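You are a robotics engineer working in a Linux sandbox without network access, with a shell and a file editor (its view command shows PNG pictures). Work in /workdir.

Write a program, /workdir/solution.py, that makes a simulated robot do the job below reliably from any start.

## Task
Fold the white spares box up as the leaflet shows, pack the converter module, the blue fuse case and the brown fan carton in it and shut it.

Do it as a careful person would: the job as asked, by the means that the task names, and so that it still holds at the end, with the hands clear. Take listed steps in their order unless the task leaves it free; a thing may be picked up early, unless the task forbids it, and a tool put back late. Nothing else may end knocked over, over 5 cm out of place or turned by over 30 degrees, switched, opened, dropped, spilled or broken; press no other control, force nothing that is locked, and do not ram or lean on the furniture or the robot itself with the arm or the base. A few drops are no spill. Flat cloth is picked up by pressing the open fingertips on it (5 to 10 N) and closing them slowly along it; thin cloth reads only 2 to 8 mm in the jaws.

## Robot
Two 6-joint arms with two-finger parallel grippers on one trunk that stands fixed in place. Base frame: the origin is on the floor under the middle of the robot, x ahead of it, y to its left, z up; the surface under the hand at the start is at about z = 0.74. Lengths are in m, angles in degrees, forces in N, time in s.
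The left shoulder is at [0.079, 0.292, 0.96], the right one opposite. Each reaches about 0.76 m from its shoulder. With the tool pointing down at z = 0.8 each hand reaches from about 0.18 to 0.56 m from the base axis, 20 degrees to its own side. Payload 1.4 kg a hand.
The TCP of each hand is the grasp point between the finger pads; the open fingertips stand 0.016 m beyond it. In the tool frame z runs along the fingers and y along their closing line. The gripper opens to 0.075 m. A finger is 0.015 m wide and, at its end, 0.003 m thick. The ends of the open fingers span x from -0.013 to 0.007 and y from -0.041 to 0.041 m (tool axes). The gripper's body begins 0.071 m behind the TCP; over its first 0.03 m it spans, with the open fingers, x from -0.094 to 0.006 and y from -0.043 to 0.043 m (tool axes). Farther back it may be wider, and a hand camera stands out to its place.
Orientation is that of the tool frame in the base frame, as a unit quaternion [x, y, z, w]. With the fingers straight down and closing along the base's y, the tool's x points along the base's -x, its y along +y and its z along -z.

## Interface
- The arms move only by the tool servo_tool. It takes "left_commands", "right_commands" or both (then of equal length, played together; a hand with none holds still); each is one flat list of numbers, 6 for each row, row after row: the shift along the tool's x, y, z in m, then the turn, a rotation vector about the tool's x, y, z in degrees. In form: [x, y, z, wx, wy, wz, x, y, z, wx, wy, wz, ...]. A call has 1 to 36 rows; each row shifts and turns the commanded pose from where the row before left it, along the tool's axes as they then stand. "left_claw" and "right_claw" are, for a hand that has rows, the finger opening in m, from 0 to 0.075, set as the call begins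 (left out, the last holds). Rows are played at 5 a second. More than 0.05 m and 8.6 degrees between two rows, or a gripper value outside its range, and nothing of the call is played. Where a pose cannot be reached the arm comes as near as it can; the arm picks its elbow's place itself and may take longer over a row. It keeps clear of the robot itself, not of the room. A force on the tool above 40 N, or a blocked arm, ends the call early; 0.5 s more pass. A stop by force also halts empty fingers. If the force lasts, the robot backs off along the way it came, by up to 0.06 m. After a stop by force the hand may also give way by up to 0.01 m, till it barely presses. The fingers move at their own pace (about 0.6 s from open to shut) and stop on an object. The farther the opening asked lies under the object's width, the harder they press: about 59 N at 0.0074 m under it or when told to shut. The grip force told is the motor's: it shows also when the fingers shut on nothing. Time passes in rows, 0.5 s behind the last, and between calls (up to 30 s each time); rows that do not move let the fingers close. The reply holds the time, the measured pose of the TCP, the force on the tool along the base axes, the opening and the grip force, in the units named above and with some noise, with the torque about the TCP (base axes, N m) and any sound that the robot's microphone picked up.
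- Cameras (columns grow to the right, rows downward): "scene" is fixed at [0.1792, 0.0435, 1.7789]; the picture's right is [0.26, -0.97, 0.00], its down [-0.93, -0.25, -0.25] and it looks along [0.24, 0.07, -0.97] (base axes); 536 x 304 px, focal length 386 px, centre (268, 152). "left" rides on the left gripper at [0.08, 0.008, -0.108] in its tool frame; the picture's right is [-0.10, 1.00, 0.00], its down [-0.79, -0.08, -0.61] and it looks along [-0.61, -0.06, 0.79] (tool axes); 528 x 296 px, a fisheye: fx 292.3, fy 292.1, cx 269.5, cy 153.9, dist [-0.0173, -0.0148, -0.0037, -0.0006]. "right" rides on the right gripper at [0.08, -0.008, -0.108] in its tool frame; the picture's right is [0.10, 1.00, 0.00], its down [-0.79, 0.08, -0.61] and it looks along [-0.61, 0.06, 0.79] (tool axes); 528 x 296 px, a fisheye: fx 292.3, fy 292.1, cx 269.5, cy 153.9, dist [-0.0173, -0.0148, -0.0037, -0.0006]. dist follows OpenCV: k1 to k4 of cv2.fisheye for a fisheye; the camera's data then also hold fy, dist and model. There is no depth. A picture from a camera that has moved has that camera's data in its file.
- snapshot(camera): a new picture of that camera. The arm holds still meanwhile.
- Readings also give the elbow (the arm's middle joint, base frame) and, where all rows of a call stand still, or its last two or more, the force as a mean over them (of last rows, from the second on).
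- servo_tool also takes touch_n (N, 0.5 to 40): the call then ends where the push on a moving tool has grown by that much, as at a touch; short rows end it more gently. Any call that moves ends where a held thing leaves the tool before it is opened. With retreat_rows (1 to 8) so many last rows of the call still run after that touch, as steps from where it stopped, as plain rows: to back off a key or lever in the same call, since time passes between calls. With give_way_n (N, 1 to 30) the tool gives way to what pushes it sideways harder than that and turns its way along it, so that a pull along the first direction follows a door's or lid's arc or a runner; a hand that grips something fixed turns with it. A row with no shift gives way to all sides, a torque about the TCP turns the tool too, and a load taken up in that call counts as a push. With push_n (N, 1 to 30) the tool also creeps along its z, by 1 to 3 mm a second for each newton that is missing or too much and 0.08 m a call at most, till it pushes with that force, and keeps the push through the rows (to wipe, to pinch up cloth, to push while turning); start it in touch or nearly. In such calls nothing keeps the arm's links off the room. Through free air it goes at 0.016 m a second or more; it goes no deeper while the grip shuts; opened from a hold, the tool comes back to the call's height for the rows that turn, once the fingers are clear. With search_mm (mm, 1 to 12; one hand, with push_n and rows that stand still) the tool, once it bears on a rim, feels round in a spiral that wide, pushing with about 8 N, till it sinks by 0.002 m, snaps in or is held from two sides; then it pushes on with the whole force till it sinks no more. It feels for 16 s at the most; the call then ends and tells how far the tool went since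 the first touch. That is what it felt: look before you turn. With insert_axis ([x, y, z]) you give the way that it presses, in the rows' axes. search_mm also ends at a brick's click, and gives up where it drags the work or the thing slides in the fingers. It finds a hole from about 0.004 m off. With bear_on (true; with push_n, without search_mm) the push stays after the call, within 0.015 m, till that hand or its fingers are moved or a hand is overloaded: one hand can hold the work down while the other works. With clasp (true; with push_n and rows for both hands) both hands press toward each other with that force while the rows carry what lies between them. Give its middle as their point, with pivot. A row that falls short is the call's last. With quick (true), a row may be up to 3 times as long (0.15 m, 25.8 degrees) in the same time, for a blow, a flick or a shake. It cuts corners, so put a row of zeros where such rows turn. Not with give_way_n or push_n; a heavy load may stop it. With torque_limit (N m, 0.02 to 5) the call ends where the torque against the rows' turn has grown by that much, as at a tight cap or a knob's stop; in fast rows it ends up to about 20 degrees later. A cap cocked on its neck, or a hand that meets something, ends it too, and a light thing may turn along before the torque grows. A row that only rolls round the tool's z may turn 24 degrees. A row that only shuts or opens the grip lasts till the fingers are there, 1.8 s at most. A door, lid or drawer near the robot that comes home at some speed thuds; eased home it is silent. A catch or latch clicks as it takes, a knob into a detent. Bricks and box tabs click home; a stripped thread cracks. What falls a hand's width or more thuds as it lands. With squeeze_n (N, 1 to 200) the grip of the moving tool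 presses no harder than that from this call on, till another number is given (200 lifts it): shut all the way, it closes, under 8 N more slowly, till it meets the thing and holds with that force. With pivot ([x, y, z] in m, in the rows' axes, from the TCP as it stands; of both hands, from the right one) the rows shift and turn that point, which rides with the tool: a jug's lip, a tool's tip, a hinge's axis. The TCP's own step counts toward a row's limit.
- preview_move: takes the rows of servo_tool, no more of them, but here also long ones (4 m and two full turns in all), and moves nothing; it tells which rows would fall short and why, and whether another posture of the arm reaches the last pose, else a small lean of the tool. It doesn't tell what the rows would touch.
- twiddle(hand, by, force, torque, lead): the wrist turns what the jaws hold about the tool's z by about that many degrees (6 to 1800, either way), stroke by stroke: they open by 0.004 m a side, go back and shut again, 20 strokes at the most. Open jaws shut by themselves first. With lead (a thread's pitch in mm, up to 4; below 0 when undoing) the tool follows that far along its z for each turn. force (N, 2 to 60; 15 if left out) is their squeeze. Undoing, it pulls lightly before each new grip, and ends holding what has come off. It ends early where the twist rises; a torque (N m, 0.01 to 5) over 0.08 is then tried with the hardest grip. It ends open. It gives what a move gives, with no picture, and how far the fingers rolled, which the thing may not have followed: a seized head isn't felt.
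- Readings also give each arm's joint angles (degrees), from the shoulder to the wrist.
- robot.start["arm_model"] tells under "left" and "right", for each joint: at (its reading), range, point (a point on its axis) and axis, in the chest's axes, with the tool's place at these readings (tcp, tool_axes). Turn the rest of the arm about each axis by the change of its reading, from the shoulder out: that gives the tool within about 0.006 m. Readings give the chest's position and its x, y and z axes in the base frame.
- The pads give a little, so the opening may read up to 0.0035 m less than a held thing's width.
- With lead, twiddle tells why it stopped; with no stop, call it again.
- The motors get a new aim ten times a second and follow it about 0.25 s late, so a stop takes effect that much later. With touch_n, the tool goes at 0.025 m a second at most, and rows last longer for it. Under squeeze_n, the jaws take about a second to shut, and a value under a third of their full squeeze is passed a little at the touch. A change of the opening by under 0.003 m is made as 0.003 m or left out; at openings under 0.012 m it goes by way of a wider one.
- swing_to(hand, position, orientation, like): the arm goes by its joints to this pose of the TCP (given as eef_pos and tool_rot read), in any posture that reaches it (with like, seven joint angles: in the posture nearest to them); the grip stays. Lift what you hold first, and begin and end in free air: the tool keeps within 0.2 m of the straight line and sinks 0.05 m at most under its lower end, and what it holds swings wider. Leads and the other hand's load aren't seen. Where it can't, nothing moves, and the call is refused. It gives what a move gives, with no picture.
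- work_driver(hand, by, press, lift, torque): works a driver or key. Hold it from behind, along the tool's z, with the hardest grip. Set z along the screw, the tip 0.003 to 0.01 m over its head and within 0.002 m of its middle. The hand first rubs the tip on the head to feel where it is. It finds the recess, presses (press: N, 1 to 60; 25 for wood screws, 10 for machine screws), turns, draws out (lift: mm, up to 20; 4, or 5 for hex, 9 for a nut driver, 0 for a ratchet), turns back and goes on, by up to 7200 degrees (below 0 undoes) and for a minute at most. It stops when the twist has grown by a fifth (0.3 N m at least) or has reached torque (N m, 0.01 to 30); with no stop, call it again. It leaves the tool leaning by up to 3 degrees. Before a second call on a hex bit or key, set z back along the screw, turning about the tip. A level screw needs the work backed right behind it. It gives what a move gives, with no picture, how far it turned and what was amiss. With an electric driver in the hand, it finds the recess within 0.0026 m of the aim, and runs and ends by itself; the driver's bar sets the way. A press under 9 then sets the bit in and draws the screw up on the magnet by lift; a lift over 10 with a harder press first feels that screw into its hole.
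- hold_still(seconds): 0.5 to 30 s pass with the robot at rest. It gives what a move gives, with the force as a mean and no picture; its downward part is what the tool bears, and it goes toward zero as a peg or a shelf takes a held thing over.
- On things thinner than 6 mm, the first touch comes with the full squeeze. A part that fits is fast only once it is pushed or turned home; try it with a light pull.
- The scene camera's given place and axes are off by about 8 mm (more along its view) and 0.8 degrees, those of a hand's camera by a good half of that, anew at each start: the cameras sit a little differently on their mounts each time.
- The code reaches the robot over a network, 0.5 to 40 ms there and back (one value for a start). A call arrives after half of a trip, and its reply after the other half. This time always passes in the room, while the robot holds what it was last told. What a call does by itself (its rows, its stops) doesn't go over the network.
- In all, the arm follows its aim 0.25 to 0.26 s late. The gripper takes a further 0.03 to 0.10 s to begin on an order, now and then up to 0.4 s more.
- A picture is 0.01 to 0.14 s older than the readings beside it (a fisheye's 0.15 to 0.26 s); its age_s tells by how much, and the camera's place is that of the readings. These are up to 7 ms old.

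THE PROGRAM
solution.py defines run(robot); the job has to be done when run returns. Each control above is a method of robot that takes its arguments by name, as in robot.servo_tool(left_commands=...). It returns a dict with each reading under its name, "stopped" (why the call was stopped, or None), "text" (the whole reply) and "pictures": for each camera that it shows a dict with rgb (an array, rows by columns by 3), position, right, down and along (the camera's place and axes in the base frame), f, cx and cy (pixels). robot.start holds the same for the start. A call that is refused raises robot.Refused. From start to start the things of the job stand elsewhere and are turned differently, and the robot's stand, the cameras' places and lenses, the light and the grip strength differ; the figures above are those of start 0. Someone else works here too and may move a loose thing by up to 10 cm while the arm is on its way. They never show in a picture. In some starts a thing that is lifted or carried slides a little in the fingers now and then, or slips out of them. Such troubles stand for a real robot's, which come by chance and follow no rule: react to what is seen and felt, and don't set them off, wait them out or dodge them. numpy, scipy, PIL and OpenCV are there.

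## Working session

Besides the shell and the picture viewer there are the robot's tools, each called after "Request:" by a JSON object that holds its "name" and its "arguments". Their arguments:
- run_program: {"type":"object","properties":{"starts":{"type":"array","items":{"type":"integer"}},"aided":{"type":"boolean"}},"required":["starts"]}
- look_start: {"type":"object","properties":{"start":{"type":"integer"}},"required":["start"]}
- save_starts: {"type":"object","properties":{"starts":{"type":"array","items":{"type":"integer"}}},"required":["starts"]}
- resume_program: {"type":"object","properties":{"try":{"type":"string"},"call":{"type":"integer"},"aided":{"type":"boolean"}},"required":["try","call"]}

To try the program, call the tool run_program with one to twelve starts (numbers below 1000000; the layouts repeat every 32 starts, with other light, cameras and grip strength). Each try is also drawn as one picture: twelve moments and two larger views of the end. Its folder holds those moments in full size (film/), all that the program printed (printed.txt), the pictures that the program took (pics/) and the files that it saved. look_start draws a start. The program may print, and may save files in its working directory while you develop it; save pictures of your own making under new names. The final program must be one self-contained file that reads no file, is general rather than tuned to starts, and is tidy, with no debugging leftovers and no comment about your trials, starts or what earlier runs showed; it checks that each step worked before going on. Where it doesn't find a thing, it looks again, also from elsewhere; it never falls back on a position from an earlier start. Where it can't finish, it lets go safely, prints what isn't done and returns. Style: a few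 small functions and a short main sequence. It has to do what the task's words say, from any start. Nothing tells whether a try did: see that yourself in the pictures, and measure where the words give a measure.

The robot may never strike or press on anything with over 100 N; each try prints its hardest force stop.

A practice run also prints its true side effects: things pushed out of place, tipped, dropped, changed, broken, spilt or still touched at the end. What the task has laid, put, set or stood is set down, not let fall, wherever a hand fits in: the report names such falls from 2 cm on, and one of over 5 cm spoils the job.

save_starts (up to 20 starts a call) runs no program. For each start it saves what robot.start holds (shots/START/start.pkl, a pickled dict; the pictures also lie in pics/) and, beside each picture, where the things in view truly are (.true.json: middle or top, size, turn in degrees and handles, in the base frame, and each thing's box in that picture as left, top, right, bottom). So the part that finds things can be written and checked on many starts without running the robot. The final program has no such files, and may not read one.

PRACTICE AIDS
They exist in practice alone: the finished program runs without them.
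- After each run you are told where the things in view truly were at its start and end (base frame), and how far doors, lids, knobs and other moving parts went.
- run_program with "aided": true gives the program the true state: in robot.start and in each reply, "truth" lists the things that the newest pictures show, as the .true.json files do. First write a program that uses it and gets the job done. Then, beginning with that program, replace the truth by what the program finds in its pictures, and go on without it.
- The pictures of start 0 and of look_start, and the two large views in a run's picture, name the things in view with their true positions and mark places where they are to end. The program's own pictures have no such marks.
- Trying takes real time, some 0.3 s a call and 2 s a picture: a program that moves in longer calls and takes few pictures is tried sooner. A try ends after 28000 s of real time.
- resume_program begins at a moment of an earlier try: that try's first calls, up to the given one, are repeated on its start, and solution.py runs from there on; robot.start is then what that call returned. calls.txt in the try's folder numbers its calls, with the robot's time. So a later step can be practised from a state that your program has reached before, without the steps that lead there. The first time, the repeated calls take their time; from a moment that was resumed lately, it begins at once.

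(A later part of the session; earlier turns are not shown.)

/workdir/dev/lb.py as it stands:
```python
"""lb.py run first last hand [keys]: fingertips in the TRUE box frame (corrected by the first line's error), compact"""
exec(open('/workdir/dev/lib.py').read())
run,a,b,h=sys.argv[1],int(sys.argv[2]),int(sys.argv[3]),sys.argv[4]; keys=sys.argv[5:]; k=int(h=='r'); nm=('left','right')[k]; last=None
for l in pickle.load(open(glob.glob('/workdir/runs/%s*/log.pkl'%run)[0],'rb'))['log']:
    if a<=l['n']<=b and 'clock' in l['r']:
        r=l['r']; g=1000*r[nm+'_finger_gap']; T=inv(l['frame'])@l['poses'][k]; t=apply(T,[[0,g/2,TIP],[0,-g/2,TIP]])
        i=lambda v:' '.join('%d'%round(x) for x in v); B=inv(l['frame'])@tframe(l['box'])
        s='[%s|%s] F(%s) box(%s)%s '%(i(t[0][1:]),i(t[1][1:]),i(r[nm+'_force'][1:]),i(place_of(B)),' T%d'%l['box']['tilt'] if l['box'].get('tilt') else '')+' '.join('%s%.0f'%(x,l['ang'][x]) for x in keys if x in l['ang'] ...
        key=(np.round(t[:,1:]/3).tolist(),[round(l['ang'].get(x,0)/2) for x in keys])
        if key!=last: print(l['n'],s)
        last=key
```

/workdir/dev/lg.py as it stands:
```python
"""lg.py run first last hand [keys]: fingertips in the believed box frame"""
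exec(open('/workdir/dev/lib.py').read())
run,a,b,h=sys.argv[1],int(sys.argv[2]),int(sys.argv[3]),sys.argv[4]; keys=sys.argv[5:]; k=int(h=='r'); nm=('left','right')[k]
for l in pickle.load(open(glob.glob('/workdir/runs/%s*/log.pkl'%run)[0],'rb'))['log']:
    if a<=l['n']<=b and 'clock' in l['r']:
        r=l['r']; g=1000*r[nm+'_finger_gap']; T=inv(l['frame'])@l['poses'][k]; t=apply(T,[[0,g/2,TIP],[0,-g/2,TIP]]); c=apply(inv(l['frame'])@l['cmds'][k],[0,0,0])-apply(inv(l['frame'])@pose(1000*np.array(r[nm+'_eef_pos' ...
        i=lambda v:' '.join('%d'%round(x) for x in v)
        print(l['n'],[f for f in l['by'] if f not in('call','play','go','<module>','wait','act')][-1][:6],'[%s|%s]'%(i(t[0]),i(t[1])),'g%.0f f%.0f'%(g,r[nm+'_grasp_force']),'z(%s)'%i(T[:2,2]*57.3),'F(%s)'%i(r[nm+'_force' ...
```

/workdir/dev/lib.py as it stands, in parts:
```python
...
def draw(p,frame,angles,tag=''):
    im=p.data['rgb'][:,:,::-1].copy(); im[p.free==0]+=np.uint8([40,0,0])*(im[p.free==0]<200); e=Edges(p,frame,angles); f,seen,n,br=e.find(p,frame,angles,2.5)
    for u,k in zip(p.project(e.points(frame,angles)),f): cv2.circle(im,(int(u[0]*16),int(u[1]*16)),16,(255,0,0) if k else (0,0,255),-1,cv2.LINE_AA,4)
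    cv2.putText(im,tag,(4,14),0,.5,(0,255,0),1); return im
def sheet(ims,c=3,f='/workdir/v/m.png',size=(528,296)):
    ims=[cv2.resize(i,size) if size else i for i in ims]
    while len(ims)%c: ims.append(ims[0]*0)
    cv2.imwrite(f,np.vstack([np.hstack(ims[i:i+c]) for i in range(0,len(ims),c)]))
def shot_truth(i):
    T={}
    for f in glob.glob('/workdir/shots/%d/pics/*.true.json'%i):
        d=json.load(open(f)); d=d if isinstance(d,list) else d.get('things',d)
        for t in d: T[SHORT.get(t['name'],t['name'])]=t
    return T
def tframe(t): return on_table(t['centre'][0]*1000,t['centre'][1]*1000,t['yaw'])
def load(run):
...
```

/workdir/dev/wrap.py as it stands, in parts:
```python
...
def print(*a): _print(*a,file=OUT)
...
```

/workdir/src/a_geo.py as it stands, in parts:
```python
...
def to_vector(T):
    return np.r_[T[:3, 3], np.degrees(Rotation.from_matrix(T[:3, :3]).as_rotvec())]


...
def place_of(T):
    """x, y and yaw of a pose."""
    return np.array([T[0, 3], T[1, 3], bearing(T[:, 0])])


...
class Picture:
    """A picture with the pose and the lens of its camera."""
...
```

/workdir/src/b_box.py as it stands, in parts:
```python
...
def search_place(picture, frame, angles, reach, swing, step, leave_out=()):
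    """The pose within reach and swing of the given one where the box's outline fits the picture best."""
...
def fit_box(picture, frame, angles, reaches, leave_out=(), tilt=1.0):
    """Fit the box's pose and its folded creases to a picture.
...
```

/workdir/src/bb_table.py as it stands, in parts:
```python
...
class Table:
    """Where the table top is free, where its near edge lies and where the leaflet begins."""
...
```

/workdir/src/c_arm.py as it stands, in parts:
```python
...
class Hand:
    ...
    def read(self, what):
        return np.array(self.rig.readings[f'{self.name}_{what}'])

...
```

View /workdir/v/m.png

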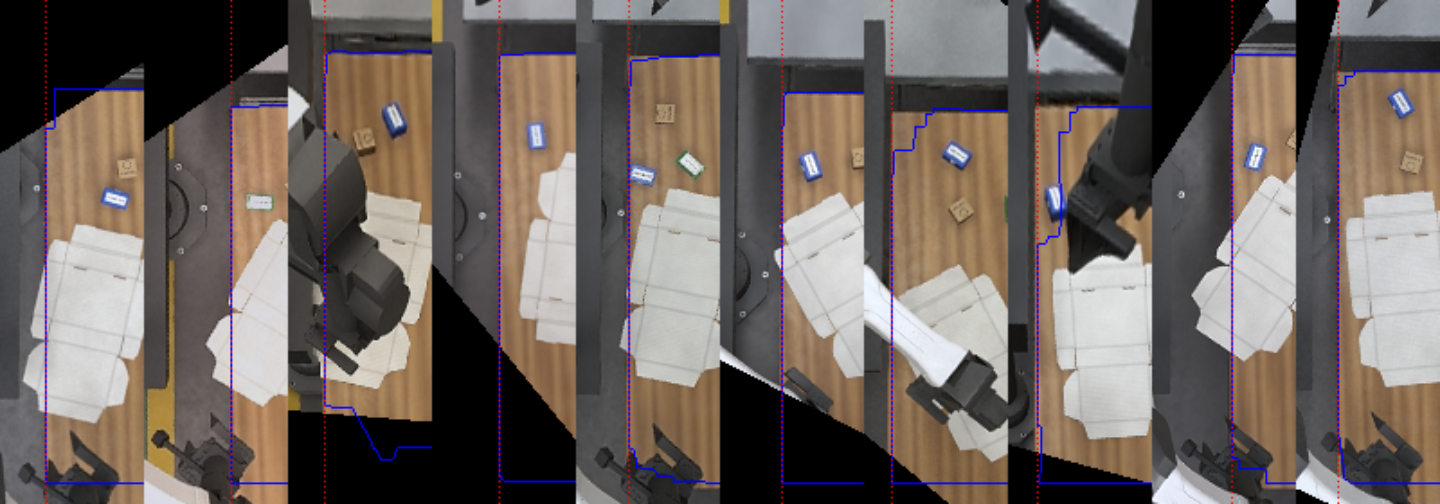

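```bash
cd /workdir && cat > /tmp/t2.py <<'EOF'
exec(open('/workdir/dev/lib.py').read())
o=[]
for i in range(32):
    s=pickle.load(open('/workdir/shots/%d/start.pkl'%i,'rb')); T=shot_truth(i); f=tframe(T['box']); pic=Picture(s['pictures']['scene'])
    A=dict.fromkeys(NAMES[1:],0.0); g=search_place(pic,f,A,30,8,5); b,_,c,_=fit_box(pic,g,A,(5,3,2))
    if c>90: pic.camera=f@inv(b)@pic.camera
    t=Table([pic],f); o.append('%d:(%d,%d;%d,%d,%d)'%(i,t.edge,t.far,*place_of(f)))
print(*o)
EOF
python /tmp/t2.py; python dev/lb.py 106_start20 562 650 r fw wt iw sL sR efL efR | cut -c1-150
```

```text
0:(310,630;415,133,-5) 1:(500,755;376,102,-3) 2:(280,725;517,124,22) 3:(235,620;389,181,-23) 4:(470,725;435,233,3) 5:(235,690;439,263,0) 6:(500,755;381,340,-29) 7:(335,735;515,206,31) 8:(290,715;437,88,14) 9:(350,625;366,229,13) 10:(285,670;458,269,-3) 11:(230,655;426,112,12) 12:(335,745;485,75,34) 13:(230,655;468,198,5) 14:(285,665;433,116,8) 15:(375,765;519,44,32) 16:(235,615;409,278,29) 17:(500,755;431,192,-19) 18:(285,765;455,140,-29) 19:(285,695;456,110,34) 20:(265,685;401,126,11) 21:(235,630;424,104,5) 22:(285,675;504,164,-172) 23:(185,590;319,136,11) 24:(285,730;503,115,-21) 25:(240,630;439,118,20) 26:(320,745;504,171,45) 27:(325,610;342,69,2) 28:(260,585;388,283,-4) 29:(290,675;451,137,9) 30:(405,660;404,52,0) 31:(500,755;478,194,29)
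562 [-256 107|-273 81] F(0 -1) box(-7 -5 0) fw9 wt58 iw8 sL82 sR81 efL83 efR84
565 [-252 104|-268 78] F(1 0) box(-6 -1 0) fw9 wt58 iw8 sL82 sR81 efL83 efR84
567 [-252 104|-269 78] F(0 0) box(-6 -1 0) fw9 wt58 iw8 sL82 sR81 efL83 efR84
568 [-252 104|-268 78] F(0 -1) box(-6 -1 0) fw9 wt58 iw8 sL82 sR81 efL83 efR84
571 [-252 104|-269 78] F(0 0) box(-6 -1 0) fw9 wt58 iw8 sL82 sR81 efL83 efR84
572 [-252 104|-268 78] F(0 -1) box(-6 -1 0) fw9 wt58 iw8 sL82 sR81 efL83 efR84
573 [-95 174|-167 156] F(-2 0) box(-6 -1 0) fw9 wt58 iw8 sL82 sR81 efL83 efR84
575 [-193 126|-233 63] F(0 2) box(-8 -3 0) fw9 wt58 iw8 sL82 sR81 efL83 efR84
576 [-130 77|-170 14] F(-1 1) box(-8 -3 0) fw9 wt58 iw8 sL82 sR81 efL83 efR84
577 [-129 78|-169 14] F(0 1) box(-8 -3 0) fw9 wt58 iw8 sL82 sR81 efL83 efR84
578 [-122 75|-161 11] F(0 1) box(-8 -3 0) fw9 wt58 iw8 sL82 sR81 efL83 efR84
579 [-113 72|-153 9] F(0 2) box(-8 -3 0) fw9 wt58 iw8 sL82 sR81 efL83 efR84
580 [-105 70|-145 7] F(-1 1) box(-8 -3 0) fw9 wt58 iw8 sL82 sR81 efL83 efR84
581 [-97 71|-136 8] F(-2 2) box(-8 -3 0) fw9 wt58 iw8 sL82 sR81 efL83 efR84
582 [-89 72|-129 9] F(-2 1) box(-8 -3 0) fw11 wt58 iw8 sL82 sR81 efL83 efR84
583 [-85 76|-124 13] F(-2 -2) box(-8 -3 0) fw17 wt58 iw8 sL82 sR81 efL83 efR84
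584 [-83 78|-123 15] F(-1 -2) box(-8 -3 0) fw20 wt58 iw8 sL82 sR81 efL83 efR84
585 [-82 80|-122 17] F(-1 -1) box(-8 -3 0) fw22 wt58 iw8 sL82 sR81 efL83 efR84
586 [-82 82|-121 19] F(-2 -2) box(-8 -3 0) fw24 wt58 iw8 sL82 sR81 efL83 efR84
587 [-80 84|-120 20] F(-3 -1) box(-8 -3 0) fw26 wt58 iw8 sL82 sR81 efL83 efR84
588 [-79 86|-119 23] F(-2 -1) box(-8 -3 0) fw30 wt58 iw8 sL82 sR81 efL83 efR84
589 [-78 88|-118 25] F(-1 -2) box(-8 -3 0) fw32 wt58 iw8 sL82 sR81 efL83 efR84
590 [-76 89|-117 26] F(-2 -1) box(-8 -3 0) fw33 wt58 iw8 sL82 sR81 efL83 efR84
592 [-74 92|-115 29] F(-3 -3) box(-8 -3 0) fw37 wt58 iw8 sL82 sR81 efL83 efR84
593 [-73 93|-113 30] F(-3 -2) box(-8 -3 0) fw39 wt58 iw8 sL82 sR81 efL83 efR84
594 [-72 94|-112 31] F(-3 -2) box(-8 -3 0) fw41 wt58 iw8 sL82 sR81 efL83 efR84
595 [-70 96|-110 33] F(-2 -2) box(-8 -3 0) fw44 wt58 iw8 sL82 sR81 efL83 efR84
596 [-69 97|-110 34] F(-5 -2) box(-8 -3 0) fw46 wt58 iw8 sL82 sR81 efL83 efR84
597 [-67 99|-107 36] F(-4 -1) box(-8 -3 0) fw51 wt58 iw8 sL82 sR81 efL83 efR84
598 [-64 101|-104 38] F(-6 0) box(-8 -3 0) fw55 wt58 iw8 sL82 sR81 efL83 efR84
599 [-61 103|-101 39] F(-5 -2) box(-8 -3 0) fw60 wt58 iw8 sL82 sR81 efL83 efR84
600 [-58 104|-98 40] F(-6 -1) box(-8 -3 0) fw65 wt58 iw8 sL81 sR81 efL84 efR84
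601 [-55 105|-94 42] F(-5 0) box(-8 -3 0) fw71 wt58 iw8 sL81 sR81 efL85 efR85
602 [-51 106|-91 43] F(-6 1) box(-8 -3 0) fw76 wt58 iw8 sL81 sR81 efL86 efR87
603 [-48 107|-88 44] F(-6 2) box(-8 -3 0) fw80 wt58 iw8 sL80 sR81 efL88 efR88
604 [-47 107|-87 44] F(-3 1) box(-8 -3 0) fw82 wt58 iw8 sL80 sR81 efL89 efR89
605 [-46 107|-86 44] F(-4 1) box(-8 -3 0) fw83 wt58 iw8 sL80 sR81 efL90 efR90
606 [-133 112|-173 49] F(0 -2) box(-8 -3 0) fw47 wt58 iw8 sL80 sR81 efL84 efR85
607 [-121 86|-194 67] F(-2 -1) box(-8 -3 0) fw47 wt58 iw8 sL80 sR81 efL84 efR85
608 [-120 86|-192 66] F(-1 0) box(-8 -3 0) fw47 wt58 iw8 sL80 sR81 efL84 efR85
609 [-111 86|-183 67] F(-3 0) box(-8 -3 0) fw47 wt58 iw8 sL80 sR81 efL84 efR85
610 [-103 85|-175 65] F(-1 0) box(-8 -3 0) fw48 wt58 iw8 sL80 sR81 efL84 efR85
611 [-96 84|-168 65] F(-4 0) box(-8 -3 0) fw50 wt62 iw8 sL80 sR81 efL84 efR85
612 [-94 85|-167 66] F(0 0) box(-8 -3 0) fw51 wt64 iw8 sL80 sR81 efL84 efR85
613 [-88 84|-161 65] F(-4 0) box(-8 -3 0) fw54 wt65 iw9 sL80 sR81 efL84 efR85
614 [-80 84|-152 65] F(-1 0) box(-8 -3 0) fw59 wt66 iw9 sL80 sR81 efL84 efR85
615 [-74 84|-146 65] F(-3 0) box(-8 -3 0) fw61 wt68 iw9 sL80 sR81 efL84 efR85
616 [-64 83|-137 64] F(-2 0) box(-8 -3 0) fw64 wt71 iw10 sL80 sR81 efL84 efR85
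617 [-56 82|-129 62] F(-3 0) box(-8 -3 0) fw66 wt75 iw11 sL80 sR81 efL84 efR85
618 [-56 81|-128 62] F(-1 1) box(-8 -3 0) fw66 wt75 iw11 sL80 sR81 efL84 efR85
619 [-54 78|-127 58] F(-1 1) box(-8 -3 0) fw66 wt78 iw11 sL80 sR81 efL84 efR85
620 [-49 76|-121 55] F(-1 2) box(-8 -3 0) fw70 wt78 iw11 sL80 sR81 efL90 efR89
621 [-49 75|-121 54] F(-2 2) box(-8 -3 0) fw71 wt78 iw12 sL80 sR81 efL92 efR91
622 [-45 72|-114 53] F(1 4) box(-8 -3 0) fw74 wt78 iw12 sL81 sR81 efL96 efR96
623 [-42 69|-106 51] F(-1 4) box(-8 -3 0) fw78 wt78 iw14 sL82 sR82 efL102 efR101
624 [-42 68|-106 50] F(-3 6) box(-8 -3 0) fw78 wt78 iw14 sL82 sR82 efL103 efR102
625 [-40 63|-98 48] F(0 5) box(-8 -3 0) fw81 wt79 iw16 sL84 sR84 efL108 efR107
626 [-43 54|-96 41] F(0 7) box(-8 -3 0) fw78 wt89 iw19 sL92 sR92 efL106 efR105
627 [-44 53|-96 41] F(2 9) box(-8 -3 0) fw78 wt89 iw20 sL92 sR92 efL106 efR104
628 [-44 53|-97 40] F(3 7) box(-8 -3 0) fw78 wt88 iw20 sL92 sR92 efL105 efR103
629 [-46 51|-94 40] F(-1 10) box(-8 -3 0) fw78 wt86 iw24 sL92 sR92 efL101 efR102
630 [-48 50|-94 40] F(0 12) box(-8 -3 0) fw79 wt81 iw31 sL92 sR92 efL100 efR103
631 [-48 49|-94 40] F(0 14) box(-8 -3 0) fw79 wt79 iw34 sL92 sR92 efL100 efR102
633 [-52 47|-93 40] F(-1 17) box(-8 -3 0) fw81 wt65 iw53 sL91 sR92 efL98 efR102
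634 [-55 46|-91 40] F(0 17) box(-8 -3 0) fw83 wt46 iw76 sL86 sR92 efL89 efR101
635 [-55 46|-90 40] F(0 18) box(-8 -3 0) fw84 wt47 iw75 sL86 sR92 efL89 efR101
636 [-54 46|-90 40] F(1 20) box(-8 -3 0) fw84 wt47 iw75 sL86 sR92 efL89 efR101
637 [-59 43|-86 40] F(0 19) box(-8 -3 0) fw90 wt10 iw118 sL84 sR92 efL91 efR101
638 [-59 43|-85 41] F(-1 20) box(-8 -3 0) fw91 wt14 iw116 sL84 sR92 efL91 efR100
639 [-60 43|-85 41] F(1 21) box(-8 -3 0) fw90 wt16 iw116 sL84 sR92 efL91 efR99
640 [-66 42|-83 42] F(0 10) box(-8 -3 0) fw90 wt39 iw116 sL86 sR86 efL90 efR90
641 [-72 39|-81 39] F(0 9) box(-8 -3 0) fw90 wt57 iw121 sL88 sR88 efL90 efR90
642 [-73 38|-82 38] F(-3 0) box(-8 -3 0) fw90 wt60 iw119 sL88 sR88 efL90 efR90
643 [-75 33|-83 33] F(-3 8) box(-8 -3 0) fw90 wt61 iw118 sL88 sR88 efL90 efR90
644 [-77 26|-85 26] F(-1 13) box(-8 -3 0) fw90 wt62 iw117 sL88 sR88 efL90 efR90
645 [-77 21|-85 21] F(-1 11) box(-8 -3 0) fw90 wt63 iw116 sL88 sR88 efL90 efR90
646 [-77 17|-85 17] F(-1 12) box(-8 -3 0) fw90 wt64 iw115 sL88 sR88 efL90 efR90
647 [-73 20|-82 20] F(0 -7) box(-8 -3 0) fw90 wt64 iw115 sL88 sR88 efL90 efR90
648 [-55 31|-91 30] F(1 0) box(-8 -3 0) fw88 wt59 iw90 sL88 sR88 efL89 efR89
649 [-57 116|-92 115] F(0 -1) box(-8 -3 0) fw52 wt43 iw69 sL82 sR82 efL84 efR85
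650 [-615 243|-672 242] F(-1 1) box(-8 -3 0) fw52 wt43 iw69 sL82 sR82 efL84 efR85
```

```bash
cd /workdir && python dev/sm.py 106_start9; python dev/sm.py 106_start18;  python dev/sm.py 106_start23 0 1000; grep -h "^##.*\(crease_top\|raise_front\|roll_over\|pinch_home\|press_roll\)" runs/106_start{9,18,23}/out.txt runs/099_start*/out.txt | sed 's/t=.*real [0-9]*//; s/eb[LR] [0-9]*//g'
```

```text
106_start9 
 #29 survey t=63 T S Dbl Dco 
 #78 make_room t=148 S T sR:9 122!F40(ratchet) 19 28 160!blk(ratchet) 35 73 82 S 229!F40(ratchet) sL:11 20 25 29 70 81 
 #329 fold_sides t=676 S ebR:84 efR:84 ebL:84 efL:85 
 #405 fold_ears t=931 S S iw:8 
 #537 crease_top t=1108 
 #581 raise_front t=1168 
 #613 roll_over t=1196 618 HEARD click, click 
 #621 pinch_home t=1216 
 #625 front_stands=True t=1226 
 #637 press_roll t=1252 
 #639 front_stands=True t=1255 
 #639 fold_front t=1255 C wR:11 681!F40(ratchet) 12 22 31 72 94 C wL:19 26 31 73 93 fl:18 30 73 90 
 #946 crease_lid t=1930 bw:27 
 #970 raise_lid t=1997 1003!F40(pick_up) 1004!F40(pick_up) 1018!F40(pick_up) 
 #1066 pack_parts t=2129 
 #1101 swing_lid_over t=2185 
 #1119 tuck_flap t=2203 
 #1122 press_lid t=2238 
 #1127 lid_is_shut=True t=2250 
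 #1127 shut_lid t=2250
106_start18 
 #29 survey t=65 S T T S Dco 
 #83 make_room t=172 S sR:10 11 S 18 160!F40(ratchet) 23 34 72 81 S 246!F40(ratchet) sL:18 25 28 301!F40(ratchet) 31 320!F40(ratchet) 34 S 73 82 
 #380 fold_sides t=803 S ebR:84 efR:84 ebL:84 efL:84 
 #453 fold_ears t=1052 S S iw:10/6@485 
 #574 crease_top t=1215 
 #616 raise_front t=1273 
 #648 roll_over t=1301 649!left(pinch_home) 
 #659 pinch_home t=1328 
 #667 front_stands=True t=1341 674 HEARD click, click 
 #676 press_roll t=1365 
 #678 front_stands=True t=1368 
 #678 fold_front t=1368 C wR:9 22 28 34 73 95 C wL:22 27 32 35 74 92 C iw:90/99@947 fl:14/19@947 iw:90/99@965 fl:30 wt:90/80@982 iw:90/99@982 fl:42 wt:90/80@1000 iw:90/99@1000 fl:72 wt:90/80@1024 iw:90/99@1024 fl:100/89@1024 
 #1024 crease_lid t=2128 bw:31 
 #1046 raise_lid t=2194 
 #1106 pack_parts t=2284 
 #1138 swing_lid_over t=2338 
 #1156 tuck_flap t=2355 
 #1159 press_lid t=2391 
 #1164 lid_is_shut=True t=2402 
 #1164 shut_lid t=2402
106_start23 14MISS 20MISS 24MISS 
 #35 survey t=74 T S T S 
 #76 make_room t=139 sR:11 20 117!F40(ratchet) 28 34 S 163!F40(ratchet) 49 S 74 225MISS 83 S S sL:18 24 28 33 73 81 
 #357 fold_sides t=736 S ebR:85 efR:85 ebL:84 efL:84 
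 #434 fold_ears t=989 S S iw:11 
 #555 crease_top t=1153 
 #595 raise_front t=1210 627!left(follow) 
 #629 roll_over t=1239 
 #639 pinch_home t=1265 
 #647 front_stands=True t=1278 654 HEARD click, click 
 #656 press_roll t=1302 
 #658 front_stands=True t=1306 
 #658 fold_front t=1306 C wR:11 24 32 74 98 C wL:12/16@790 24 29/25@823 31 73 94 fl:20 31 73 91 
 #960 crease_lid t=1972 bw:30 lid:5 
 #981 raise_lid t=2037
## 537 crease_top    sL 82 sR 82 fw 9 efL 84 wt 58 iw 11 efR 84
## 581 raise_front    sL 81 sR 81 fw 51 efL 85 wt 56 iw 11 efR 84
## 613 roll_over    sL 90 sR 90 fw 89 efL 90 wt 97 iw 63 efR 90
## 621 pinch_home    sL 89 sR 89 fw 90 efL 90 wt 81 iw 98 efR 90
## 637 press_roll    sL 89 sR 89 fw 90 efL 90 wt 91 iw 88 efR 90
## 574 crease_top  iw 9 wt 58 fw 9 efR 84 efL 84  sL 82 sR 81 
## 616 raise_front  iw 9 wt 56 fw 49 efR 84 efL 84  sL 81 sR 80 
## 648 roll_over  iw 114 wt 20 fw 90 efR 98 efL 98  sL 92 sR 92 
## 659 pinch_home  iw 101 wt 78 fw 90 efR 90 efL 90  sL 89 sR 89 
## 676 press_roll  iw 96 wt 83 fw 90 efR 90 efL 90  sL 89 sR 89 
## 555 crease_top  iw 16 wt 51 fw 9 efL 83 efR 84   sR 83 sL 81
## 595 raise_front  iw 16 wt 51 fw 48 efL 84 efR 85   sR 82 sL 80
## 629 roll_over  iw 106 wt 70 fw 90 efL 90 efR 90   sR 88 sL 88
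## 639 pinch_home  iw 103 wt 76 fw 90 efL 90 efR 90   sR 89 sL 89
## 656 press_roll  iw 93 wt 86 fw 90 efL 90 efR 90   sR 89 sL 89
## 525 crease_top  iw 11 wt 57  efL 84 fw 9 efR 83 sL 82  sR 82
## 566 raise_front  iw 11 wt 55  efL 84 fw 50 efR 84 sL 81  sR 80
## 600 roll_over  iw 89 wt 79  efL 90 fw 89 efR 90 sL 89  sR 89
## 609 pinch_home  iw 99 wt 80  efL 90 fw 90 efR 90 sL 89  sR 89
## 626 press_roll  iw 90 wt 90  efL 90 fw 90 efR 90 sL 89  sR 89
## 633 crease_top  efL 84 sL 82 wt 61 fw 9 iw 5   sR 83 efR 84
## 677 raise_front  efL 84 sL 81 wt 59 fw 50 iw 5   sR 82 efR 84
## 711 roll_over  efL 90 sL 88 wt 73 fw 90 iw 106   sR 88 efR 90
## 721 pinch_home  efL 90 sL 88 wt 73 fw 90 iw 106   sR 88 efR 90
## 738 press_roll  efL 90 sL 89 wt 82 fw 90 iw 97   sR 89 efR 90
## 602 crease_top   iw 13 wt 56 efL 83 fw 9 sL 82 efR 84  sR 82
## 651 raise_front   iw 13 wt 54 efL 84 fw 50 sL 80 efR 85  sR 81
## 684 roll_over   iw 69 wt 93 efL 90 fw 89 sL 90 efR 90  sR 90
## 692 pinch_home   iw 99 wt 80 efL 90 fw 90 sL 89 efR 90  sR 89
## 705 press_roll   iw 89 wt 90 efL 90 fw 90 sL 89 efR 90  sR 89
## 630 crease_top  sL 80  efL 82 fw 9 iw 20 wt 46 efR 84 sR 81 
## 677 raise_front  sL 78  efL 83 fw 47 iw 20 wt 46 efR 84 sR 80 
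## 709 roll_over  sL 89  efL 90 fw 89 iw 74 wt 89 efR 90 sR 89 
## 719 pinch_home  sL 89  efL 90 fw 90 iw 100 wt 79 efR 90 sR 89 
## 733 press_roll  sL 89  efL 90 fw 90 iw 96 wt 83 efR 90 sR 89 
## 650 crease_top    sL 82 efL 84 fw 9 sR 83 wt 59 iw 7 efR 84
## 694 raise_front    sL 81 efL 84 fw 49 sR 82 wt 58 iw 7 efR 84
## 725 roll_over    sL 90 efL 90 fw 89 sR 90 wt 94 iw 67 efR 90
## 733 pinch_home    sL 89 efL 90 fw 90 sR 89 wt 81 iw 98 efR 90
## 751 press_roll    sL 89 efL 90 fw 90 sR 89 wt 91 iw 88 efR 90
```

```bash
cd /workdir && python dev/lb.py 106_start9 582 621 r fw wt iw sL efL efR | cut -c1-150; python dev/lb.py 106_start18 622 648 r fw wt iw sL efL efR | cut -c1-150
```

```text
582 [-122 86|-194 67] F(-2 0) box(8 2 0) fw51 wt56 iw11 sL81 efL85 efR84
583 [-120 86|-192 66] F(-1 0) box(8 2 0) fw51 wt56 iw11 sL81 efL85 efR84
584 [-111 86|-184 66] F(-1 0) box(8 2 0) fw51 wt56 iw11 sL81 efL85 efR84
585 [-103 85|-176 65] F(-1 0) box(8 2 0) fw51 wt56 iw11 sL81 efL85 efR84
586 [-96 85|-169 66] F(-2 0) box(8 2 0) fw52 wt59 iw11 sL81 efL85 efR84
587 [-95 86|-167 67] F(-1 0) box(8 2 0) fw52 wt60 iw11 sL81 efL85 efR84
588 [-88 86|-160 67] F(2 1) box(8 2 0) fw55 wt62 iw11 sL81 efL85 efR84
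589 [-80 83|-153 64] F(-3 0) box(8 2 0) fw58 wt66 iw12 sL81 efL85 efR84
590 [-72 84|-145 64] F(-2 0) box(8 2 0) fw62 wt66 iw12 sL81 efL85 efR84
591 [-65 82|-137 63] F(-2 1) box(8 2 0) fw65 wt69 iw12 sL81 efL85 efR84
592 [-57 81|-129 61] F(-5 -1) box(8 2 0) fw67 wt72 iw13 sL81 efL85 efR84
593 [-55 77|-127 57] F(-2 1) box(8 2 0) fw67 wt76 iw14 sL81 efL85 efR84
594 [-51 75|-124 55] F(0 2) box(8 2 0) fw70 wt76 iw14 sL81 efL87 efR87
596 [-46 70|-114 51] F(-1 3) box(8 2 0) fw75 wt76 iw15 sL81 efL96 efR96
597 [-43 67|-107 50] F(-2 3) box(8 2 0) fw78 wt76 iw16 sL82 efL102 efR102
598 [-43 65|-107 49] F(-4 5) box(8 2 0) fw79 wt76 iw16 sL82 efL102 efR102
599 [-42 63|-100 48] F(-1 4) box(8 2 0) fw81 wt76 iw17 sL83 efL106 efR106
600 [-45 54|-97 42] F(0 5) box(8 2 0) fw78 wt86 iw19 sL89 efL101 efR100
601 [-45 51|-98 38] F(0 7) box(8 2 0) fw78 wt87 iw21 sL91 efL100 efR100
602 [-45 51|-98 38] F(3 6) box(8 2 0) fw78 wt87 iw22 sL91 efL99 efR98
603 [-47 49|-95 38] F(0 7) box(8 2 0) fw78 wt86 iw24 sL91 efL96 efR96
604 [-50 47|-94 38] F(0 9) box(8 2 0) fw79 wt81 iw33 sL91 efL95 efR94
605 [-50 46|-94 37] F(-1 10) box(8 2 0) fw80 wt80 iw35 sL91 efL94 efR93
606 [-51 43|-94 35] F(-1 11) box(8 2 0) fw80 wt77 iw40 sL91 efL93 efR93
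607 [-62 10|-101 5] F(3 4) box(8 2 0) fw89 wt97 iw63 sL90 efL90 efR90
608 [-63 12|-97 8] F(1 1) box(8 2 0) fw89 wt97 iw63 sL90 efL90 efR90
609 [-64 15|-98 11] F(2 0) box(8 2 0) fw89 wt97 iw63 sL90 efL90 efR90
611 [-66 19|-90 18] F(4 0) box(8 1 0) fw89 wt97 iw63 sL90 efL90 efR90
612 [-66 20|-90 19] F(4 0) box(8 1 0) fw89 wt97 iw63 sL90 efL90 efR90
614 [-64 19|-85 19] F(-5 6) box(8 1 0) fw89 wt94 iw68 sL90 efL90 efR90
615 [-64 19|-84 19] F(-3 6) box(8 1 0) fw89 wt93 iw69 sL90 efL90 efR90
616 [-71 22|-85 22] F(0 4) box(8 1 0) fw89 wt74 iw97 sL88 efL90 efR90
617 [-77 15|-86 15] F(-3 6) box(8 1 0) fw90 wt78 iw102 sL89 efL90 efR90
618 [-77 7|-86 7] F(-2 15) box(8 1 0) fw90 wt81 iw99 sL89 efL90 efR90
619 [-76 12|-85 12] F(-2 -3) box(8 1 0) fw90 wt81 iw99 sL89 efL90 efR90
620 [-59 14|-95 14] F(1 0) box(8 1 0) fw90 wt81 iw98 sL89 efL90 efR90
621 [-62 99|-98 99] F(-3 -1) box(8 1 0) fw90 wt81 iw98 sL89 efL90 efR90
622 [-87 85|-159 65] F(-2 0) box(14 -7 -1) fw57 wt64 iw9 sL81 efL84 efR84
623 [-80 84|-153 65] F(1 1) box(14 -7 -1) fw61 wt65 iw9 sL81 efL84 efR84
624 [-74 83|-146 64] F(-2 -1) box(14 -7 -1) fw65 wt66 iw9 sL81 efL84 efR84
625 [-72 83|-145 64] F(-2 0) box(14 -7 -1) fw65 wt66 iw9 sL81 efL84 efR84
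626 [-66 81|-139 62] F(-3 0) box(14 -7 -1) fw69 wt68 iw10 sL81 efL85 efR85
627 [-56 81|-129 61] F(-4 0) box(14 -7 -1) fw71 wt71 iw10 sL81 efL85 efR85
628 [-53 79|-125 59] F(-2 2) box(14 -7 -1) fw72 wt73 iw10 sL81 efL86 efR85
629 [-50 76|-123 56] F(-4 2) box(14 -7 -1) fw74 wt73 iw11 sL80 efL88 efR89
630 [-48 75|-120 54] F(-2 2) box(14 -7 -1) fw76 wt73 iw12 sL81 efL91 efR91
631 [-45 71|-113 52] F(0 2) box(14 -7 -1) fw79 wt73 iw13 sL81 efL97 efR98
632 [-42 67|-105 50] F(-3 5) box(14 -7 -1) fw82 wt74 iw14 sL82 efL102 efR103
633 [-43 67|-107 50] F(1 4) box(14 -7 -1) fw82 wt74 iw14 sL83 efL102 efR103
634 [-42 63|-101 48] F(-1 5) box(14 -7 -1) fw83 wt76 iw16 sL84 efL104 efR105
635 [-44 51|-97 39] F(-1 7) box(14 -7 -1) fw81 wt89 iw18 sL92 efL104 efR105
638 [-45 51|-93 40] F(1 10) box(14 -7 -1) fw81 wt89 iw18 sL92 efL103 efR104
639 [-47 49|-92 39] F(0 12) box(14 -7 -1) fw81 wt85 iw24 sL92 efL103 efR103
640 [-47 48|-92 38] F(-2 14) box(14 -7 -1) fw81 wt85 iw25 sL92 efL102 efR103
641 [-47 48|-92 39] F(2 16) box(14 -7 -1) fw81 wt83 iw27 sL92 efL102 efR103
642 [-50 46|-91 38] F(0 16) box(14 -7 -1) fw82 wt72 iw42 sL92 efL102 efR102
643 [-55 43|-90 38] F(0 18) box(14 -7 -1) fw83 wt52 iw70 sL92 efL100 efR100
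645 [-55 43|-91 37] F(0 19) box(14 -7 -1) fw83 wt53 iw70 sL92 efL99 efR99
646 [-60 39|-86 37] F(0 20) box(14 -7 -1) fw90 wt17 iw115 sL92 efL98 efR98
647 [-60 39|-86 37] F(0 18) box(14 -7 0) fw90 wt19 iw114 sL92 efL98 efR98
```

```bash
cd /workdir && python dev/lb.py 106_start23 1086 1116 r bw lid fl | cut -c1-150; echo; python dev/lb.py 106_start9 1100 1124 r bw lid fl | cut -c1-150; echo;  python dev/lb.py 106_start23 1084 1112 l bw lid fl | cut -c1-150; grep -n "^105[7-9]\|^10[6-9]" runs/106_start23/out.txt | cut -c1-150
```

```text
1086 [-88 35|-88 35] F(-1 0) box(-14 2 1) bw90 lid19
1087 [-88 35|-88 35] F(-3 1) box(-14 2 1) bw90 lid37
1088 [-89 34|-89 34] F(-1 2) box(-15 1 1) bw90 lid55 fl66
1090 [-96 32|-96 32] F(-3 1) box(-11 -5 0) bw90 lid56 fl66
1091 [-96 32|-96 32] F(-4 2) box(-10 -6 0) bw90 lid58 fl66
1092 [-96 31|-96 31] F(-5 2) box(-10 -6 0) bw90 lid58 fl66
1093 [-151 107|-151 107] F(-1 -1) box(-20 -20 0) bw90 lid56 fl66
1094 [-96 176|-169 157] F(-1 1) box(-20 -20 0) bw90 lid56 fl66
1096 [-59 172|-134 172] F(-1 -1) box(-13 4 0) bw90 lid56 fl66
1097 [-28 154|-103 154] F(-3 -1) box(-13 4 0) bw90 lid56 fl66
1098 [-24 154|-99 154] F(-3 -1) box(-13 4 0) bw90 lid56 fl66
1099 [-23 144|-98 144] F(0 0) box(-13 4 0) bw90 lid56 fl66
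1100 [-23 127|-98 127] F(-2 0) box(-13 4 0) bw90 lid56 fl66
1101 [-21 119|-96 118] F(-1 2) box(-13 4 0) bw90 lid59 fl66
1102 [-17 112|-92 111] F(-1 2) box(-13 4 0) bw90 lid61 fl66
1103 [-13 105|-88 105] F(0 1) box(-13 4 0) bw90 lid63 fl66
1104 [-6 102|-81 103] F(-3 0) box(-13 4 0) bw90 lid63 fl72
1105 [-10 101|-85 103] F(-2 1) box(-20 -21 3) bw90 lid60 fl104
1106 [-11 100|-86 102] F(-1 1) box(-20 -21 3) bw90 lid60 fl102
1107 [-11 100|-85 102] F(-1 2) box(-20 -21 3) bw90 lid60 fl102
1109 [-6 98|-72 96] F(0 2) box(-20 -21 3) bw85 lid66 fl119
1110 [-6 100|-64 97] F(-5 4) box(-19 -19 3) bw84 lid66 fl127
1111 [-5 94|-63 88] F(-5 11) box(-16 -14 3) bw85 lid69 fl127
1112 [4 87|-71 88] F(-2 6) box(-16 -13 3) bw85 lid71 fl117
1113 [3 86|-71 90] F(-5 20) box(-15 -13 3) bw85 lid70 fl117
1114 [5 85|-70 89] F(-4 18) box(-13 -11 3) bw85 lid70 fl117
1116 [7 190|-67 194] F(-1 -1) box(-13 -12 3) bw69 lid50 fl83

1100 [-94 178|-167 160] F(0 2) box(10 0 -1) bw90 lid60 fl61
1102 [-57 174|-132 174] F(-2 -2) box(10 2 0) bw90 lid60 fl61
1103 [-24 157|-99 157] F(-4 -2) box(10 2 0) bw90 lid60 fl61
1105 [-25 154|-100 154] F(-1 -1) box(10 2 0) bw90 lid60 fl61
1106 [-24 143|-99 143] F(1 0) box(10 2 0) bw90 lid60 fl61
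1107 [-25 127|-100 127] F(0 1) box(10 2 0) bw90 lid60 fl61
1108 [-24 116|-98 115] F(0 1) box(10 2 0) bw90 lid61 fl61
1109 [-18 110|-93 110] F(-5 0) box(10 2 0) bw90 lid62 fl61
1110 [-12 107|-87 106] F(-2 1) box(10 2 0) bw90 lid62 fl64
1111 [-7 102|-82 102] F(-2 1) box(10 2 0) bw90 lid64 fl70
1112 [-5 102|-80 102] F(-2 0) box(10 2 0) bw90 lid63 fl73
1113 [-5 102|-80 103] F(-1 1) box(9 2 0) bw90 lid62 fl75
1114 [-5 102|-80 103] F(-2 2) box(9 0 0) bw90 lid62 fl78
1117 [-6 97|-72 95] F(-2 1) box(9 -2 0) bw90 lid66 fl95
1118 [-5 96|-63 93] F(-2 2) box(9 -2 0) bw90 lid66 fl112
1119 [-6 83|-65 78] F(-2 5) box(9 -1 0) bw86 lid78 fl111
1120 [1 76|-74 78] F(-1 0) box(9 -1 0) bw87 lid81 fl93
1121 [-14 52|-88 63] F(0 9) box(8 -2 0) bw90 lid92 fl88
1123 [-14 52|-88 63] F(0 10) box(9 -3 0) lid92 fl88
1124 [-13 164|-87 175] F(-6 -2) box(9 -3 0) bw88 lid92 fl88

1084 [147 64|93 116] F(2 -3) box(-14 2 1) bw81 lid11
1085 [137 66|83 118] F(2 0) box(-15 2 1) bw86 lid11
1086 [120 68|66 120] F(4 0) box(-14 2 1) bw90 lid19
1087 [103 60|48 111] F(4 3) box(-14 2 1) bw90 lid37
1088 [84 50|30 101] F(4 3) box(-15 1 1) bw90 lid55 fl66
1089 [82 49|27 101] F(6 4) box(-14 0 1) bw90 lid56 fl66
1090 [76 47|22 100] F(6 6) box(-11 -5 0) bw90 lid56 fl66
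1091 [76 46|22 98] F(6 4) box(-10 -6 0) bw90 lid58 fl66
1093 [63 45|10 98] F(1 3) box(-20 -20 0) bw90 lid56 fl66
1096 [87 40|36 95] F(0 3) box(-13 4 0) bw90 lid56 fl66
1101 [87 37|36 92] F(2 1) box(-13 4 0) bw90 lid59 fl66
1102 [87 37|36 91] F(1 2) box(-13 4 0) bw90 lid61 fl66
1103 [87 37|36 91] F(1 2) box(-13 4 0) bw90 lid63 fl66
1104 [87 37|36 91] F(0 1) box(-13 4 0) bw90 lid63 fl72
1105 [63 35|11 90] F(2 1) box(-20 -21 3) bw90 lid60 fl104
1106 [63 41|10 94] F(0 -2) box(-20 -21 3) bw90 lid60 fl102
1107 [66 46|13 99] F(-1 -2) box(-20 -21 3) bw90 lid60 fl102
1108 [68 50|16 104] F(0 1) box(-20 -21 3) bw90 lid60 fl102
1109 [68 50|16 103] F(0 0) box(-20 -21 3) bw85 lid66 fl119
1110 [70 49|17 102] F(1 0) box(-19 -19 3) bw84 lid66 fl127
1111 [73 48|20 101] F(1 0) box(-16 -14 3) bw85 lid69 fl127
1112 [73 48|20 101] F(1 1) box(-16 -13 3) bw85 lid71 fl117
14:107 l see [(126, 0.93)] [374 240   2] e[26 -3  2  0] sR 20/20
75:1061 r MISS [(163, 0.74), (179, 0.72), (165, 0.76)] [418  19  -2] e[29 -4  0  1] 
```

```bash
cd /workdir && head -n 12 runs/106_start23/out.txt | cut -c1-200; cat > dev/t_cal.py <<'EOF'
exec(open('/workdir/dev/lib.py').read())
for run in sys.argv[1:]:
  for d in sorted(glob.glob('/workdir/runs/%s*'%run)):
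    st=pickle.load(open(sorted(glob.glob(d+'/state_[23]?.pkl'))[0],'rb')); L=pickle.load(open(d+'/log.pkl','rb'))
    print(d.split('/')[-1],[h['offsets'] for h in st['hands']])
    for cam in('left','right'):
        E=np.array([to_vector(inv(tframe(p['truth']['box']))@p['fit'][0]) for p in L['pics'] if p['cam']==cam and p.get('ok') and p['n']>st['n'] and 'box' in p['truth']])
        if len(E): print('   ',cam,len(E),'mean',E.mean(0),'sd',E.std(0))
EOF
python dev/t_cal.py 106 099
```

```text
14 r MISS [(122, 0.69), (122, 0.69), (122, 0.69)] [345 136  12] e[26 -5  0  1] 
20 r MISS [(72, 0.66), (72, 0.66), (72, 0.66)] [337 134  12] e[17 -5  0  1] 
24 r MISS [(121, 0.66), (121, 0.66), (121, 0.66)] [336 133  12] e[17 -6  0  1] 
## 35 survey t=74 real 67 
converter [ 562. -213.   -8.]/[ 554. -202.  172.] blue [ 388. -256.   66.]/[ 376. -251.   65.] brown [ 306. -196.  -15.]/[ 294. -191. -105.]
table 170.0 605.0
45 turn [344. 137.  12.] -12 True [315. 134.  -0.]
47 slide [307. 135.   2.] [380 250]
63 turn [368. 222.   9.] -9 True [346. 221.  -0.]
65 slide [339. 220.   0.] [380 250]
## 76 make_room t=139 real 120 
converter [ 562. -213.   -8.]/[ 554. -202.  172.] blue [ 388. -256.   66.]/[ 376. -251.   65.] brown [ 306. -196.  -15.]/[ 294. -191. -105.]
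106_start18 [array([-0.8, -0. ,  0.8,  2.1,  1.2,  0.6]), array([-0.2,  1.1, -0.1,  2.2, -1.5, -1.1])]
    left 97 mean [-9.8  7.8 -0.9  0.1 -0.2  1. ] sd [2.  2.  1.5 0.3 0.2 0.4]
    right 16 mean [-13.2   6.   -0.8  -0.1   0.    0.6] sd [1.5 1.2 1.3 0.2 0.4 0.3]
106_start20 [array([-0.6, -0.3,  0.3, -1.6, -1.4,  0.2]), array([ 0.8, -0.5,  0.5, -3.7,  0.9, -0. ])]
    left 63 mean [ 5.3  0.9  0.1 -0.2 -0.   0.3] sd [1.7 1.8 2.5 0.3 0.3 0.4]
    right 8 mean [8.  4.6 0.  0.2 0.3 0.3] sd [1.  0.8 1.1 0.1 0.2 0.3]
106_start22 [array([-0.8, -0.2,  0.4, -1.3, -2.2,  1.9]), array([-1.1,  0.1,  0.4,  0.2, -0.3,  3. ])]
    left 11 mean [-2.8 -0.9 -0.3 -0.2 -0.2  0. ] sd [1.6 3.4 1.  0.2 0.2 0.3]
106_start23 [array([ 0.1, -1.1,  0.7, -6.8, -0.1, -0.1]), array([-1.5,  0.9, -0.4, -1.5,  0.5,  1.3])]
    left 90 mean [27.  -1.2  0.8 -0.1  0.1  0.5] sd [2.1 1.8 1.5 0.2 0.3 0.3]
    right 16 mean [15.6 -4.  -3.  -0.5 -0.1  0.1] sd [2.9 4.4 2.1 0.4 0.5 0.3]
106_start7 [array([ 2. ,  0.1, -0.2,  0. ,  2.3,  1.9]), array([-0.5, -0.2,  0.8, -1.3,  2. , -0. ])]
    left 29 mean [-1.8 -6.5  0.4 -0.1  0.2 -1.1] sd [1.5 1.9 0.8 0.1 0.3 0.4]
106_start9 [array([ 1. , -0.6,  0.8, -0.6,  1.2, -1.2]), array([ 0.1,  0.3,  0.4,  2.1,  1.9, -0.3])]
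    left 85 mean [-1.2 -1.4  1.  -0.4  0.1  0.5] sd [2.1 2.7 1.3 0.3 0.3 0.3]
    right 17 mean [-8.  -3.2 -0.2 -0.   0.2  0.1] sd [1.3 1.  0.7 0.2 0.3 0.2]
099_start0 [array([-0.7, -0.7,  1.5,  1.3, -1. ,  2.6]), array([-0.9,  0.8,  0.4,  4.5, -0.9, -4.2])]
    left 89 mean [-9.7 -1.5 -0.4 -0.  -0.1  0.2] sd [1.4 1.1 1.2 0.2 0.3 0.3]
    right 25 mean [-16.1  -4.9  -0.2  -0.1  -0.2  -0.8] sd [2.3 2.1 1.2 0.3 0.4 0.3]
099_start12 [array([-0.1, -0. ,  0.8,  2.5,  0. , -0. ]), array([ 1. ,  0.3,  0.3,  1.5,  1.4, -2.5])]
    left 100 mean [-14.5   2.    0.1  -0.2   0.2   0.4] sd [1.5 2.  1.4 0.4 0.4 0.3]
    right 15 mean [-13.8   3.    1.    0.1  -0.    0.1] sd [2.6 1.3 1.6 0.4 0.6 0.6]
099_start22 [array([-0.7, -0.2,  0.3, -1.2, -2.2,  1.9]), array([-1. ,  0.2,  0.2,  0.3, -0.3,  3. ])]
    left 63 mean [ 2.  -3.3 -0.2 -0.2 -0.1  0.1] sd [2.9 2.2 1.6 0.4 0.3 0.4]
    right 2 mean [ 4.7 -2.5  1.   0.1 -0.3 -0.1] sd [2.9 1.7 0.1 0.1 0.3 0.3]
099_start28 [array([ 0.3, -0.1,  0.1,  0.4, -1.4, -2. ]), array([-0.5,  0.6,  0.6,  2.8,  1.4, -0.8])]
    left 93 mean [-2.4 -4.7  0.8 -0.2 -0.1  0.4] sd [2.4 2.8 1.1 0.3 0.2 0.3]
    right 16 mean [-9.4 -5.5 -0.8 -0.2 -0.1 -0.1] sd [2.1 1.4 0.9 0.2 0.3 0.4]
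099_start6 [array([-0.7, -0.1,  1.1,  3. , -0.5,  0.7]), array([ 0.9,  0.4,  1.1, -0.8, -1. , -2.6])]
    left 103 mean [-16.    1.3   0.6  -0.3  -0.3   0.5] sd [1.9 2.3 1.6 0.3 0.3 0.4]
    right 24 mean [-9.1  6.2 -5.6 -0.4  0.1  0.8] sd [3.9 2.7 3.2 0.6 0.5 0.3]
099_start7 [array([ 2. ,  0.1, -0.2, -0. ,  2.3,  1.9]), array([-0.5, -0. ,  0.5, -1.2,  2. ,  0.1])]
    left 81 mean [-2.3 -6.8  0.5 -0.1  0.2 -1. ] sd [1.5 1.3 0.7 0.2 0.2 0.3]
    right 5 mean [12.2 -7.5 -0.6 -0.  -0.  -1. ] sd [1.6 0.9 0.9 0.1 0.2 0.3]
```

```bash
cd /workdir && cat > dev/lp.py <<'EOF'
"""lp.py run first last: errors of the fits; draws them to v/m.png"""
exec(open('/workdir/dev/lib.py').read())
L=load(sys.argv[1]); ims=[]
for p in L['pics']:
    if int(sys.argv[2])<=p['n']<=int(sys.argv[3]) and 'fit' in p:
        f,a=p['fit'][:2]; t=p['truth']
        print(p['n'],p['cam'][0],p['ok'],to_vector(inv(tframe(t['box']))@f) if 'box' in t else '',' '.join('%s %.0f/%.0f'%(ABB[n],v,t[ABB[n]]['now']) for n,v in a.items() if ABB[n] in t and abs(v-t[ABB[n]]['now'])>3))
        ims.append(draw(p['pic'],f,a,str(p['n'])))
sheet(ims[:9])
EOF
python dev/lp.py 106_start23 1040 1100; python dev/lg.py 106_start23 1070 1093 l bw lid
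```

```text
1042 r True [13.7 -8.1 -2.4 -0.7  0.2  0.4] wt 90/85 iw 90/94
1056 r True [13.6 -4.7 -1.  -0.5  0.   0.2] wt 90/85 iw 90/94
1058 l True [28.5 -4.   0.2 -0.4  0.5  0.7] wt 90/85 iw 90/94
1061 r False [11.9 11.7 -5.5 -0.7 -0.9  0.1] wt 90/85 iw 90/94
1064 r True [13.2 -4.6 -2.4 -0.4 -0.6  0.3] wt 90/85 iw 90/94
1066 r True [14.3 12.3 -6.9 -1.5 -1.2 -0. ] wt 90/85 iw 90/94 bw 33/30
1095 r True [12.9 -3.8 -3.6  0.2 -0.1  0. ] wt 90/84 iw 90/95 ebR 85/90 ebL 84/90
1070 swing_ [-186 433 269|-135 378 267] g75 f0 z(-1 1) F(1 0 1) lag3 bw30 
1071 travel [16 348 76|19 293 128] g75 f0 z(24 -35) F(-1 -1 1) lag4 lid5 
1072 settle [16 334 51|18 280 103] g75 f0 z(24 -35) F(0 1 -1) lag4 lid5 
1073 settle [16 334 48|18 279 100] g75 f0 z(24 -35) F(-1 0 0) lag4 lid5 
1074 follow [15 312 44|18 258 96] g75 f0 z(23 -36) F(1 2 -1) lag2 lid5 
1075 follow [18 294 46|20 240 98] g75 f0 z(24 -36) F(2 2 -1) lag1 lid5 
1076 follow [17 276 46|19 223 98] g75 f0 z(24 -36) F(2 1 -1) lag1 lid6 
1077 follow [18 257 47|21 203 99] g75 f0 z(24 -35) F(2 1 -1) lag2 lid8 
1078 follow [18 238 45|20 184 97] g75 f0 z(24 -36) F(1 2 -1) lag3 bw43 lid8 
1079 follow [19 218 45|21 164 97] g75 f0 z(24 -36) F(0 0 0) lag3 bw48 lid9 
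1080 follow [18 202 50|20 148 102] g75 f0 z(24 -36) F(2 3 -2) lag3 bw52 lid9 
1081 follow [19 188 55|21 134 106] g75 f0 z(24 -35) F(3 2 -3) lag3 bw58 lid10 
1082 follow [20 173 59|22 118 111] g75 f0 z(24 -35) F(2 2 0) lag3 bw68 lid10 
1083 follow [20 158 63|22 104 114] g75 f0 z(24 -35) F(0 2 0) lag3 bw75 lid11 
1084 follow [20 147 64|22 93 116] g75 f0 z(24 -36) F(1 2 -3) lag3 bw81 lid11 
1085 follow [19 137 66|22 83 118] g75 f0 z(23 -36) F(1 2 0) lag4 bw86 lid11 
1086 follow [23 120 68|26 66 120] g75 f0 z(24 -36) F(0 4 0) lag8 bw90 lid19 
1087 follow [24 103 60|26 48 111] g75 f0 z(25 -35) F(1 4 3) lag11 bw90 lid37 
1088 follow [23 84 50|25 30 101] g75 f0 z(24 -35) F(-1 4 3) lag13 bw90 lid55 
1089 follow [23 82 49|25 27 101] g75 f0 z(24 -35) F(-2 6 4) lag18 bw90 lid56 
1090 follow [27 76 47|28 22 100] g75 f0 z(25 -35) F(-2 6 6) lag23 bw90 lid56 
1091 follow [27 76 46|29 22 98] g75 f0 z(25 -35) F(-1 6 4) lag28 bw90 lid58 
1092 swing_ [27 75 46|29 21 98] g75 f0 z(25 -35) F(-1 6 6) lag28 bw90 lid58 
1093 swing_ [19 63 45|20 10 98] g75 f0 z(23 -37) F(-1 1 3) lag19 bw90 lid56 
```

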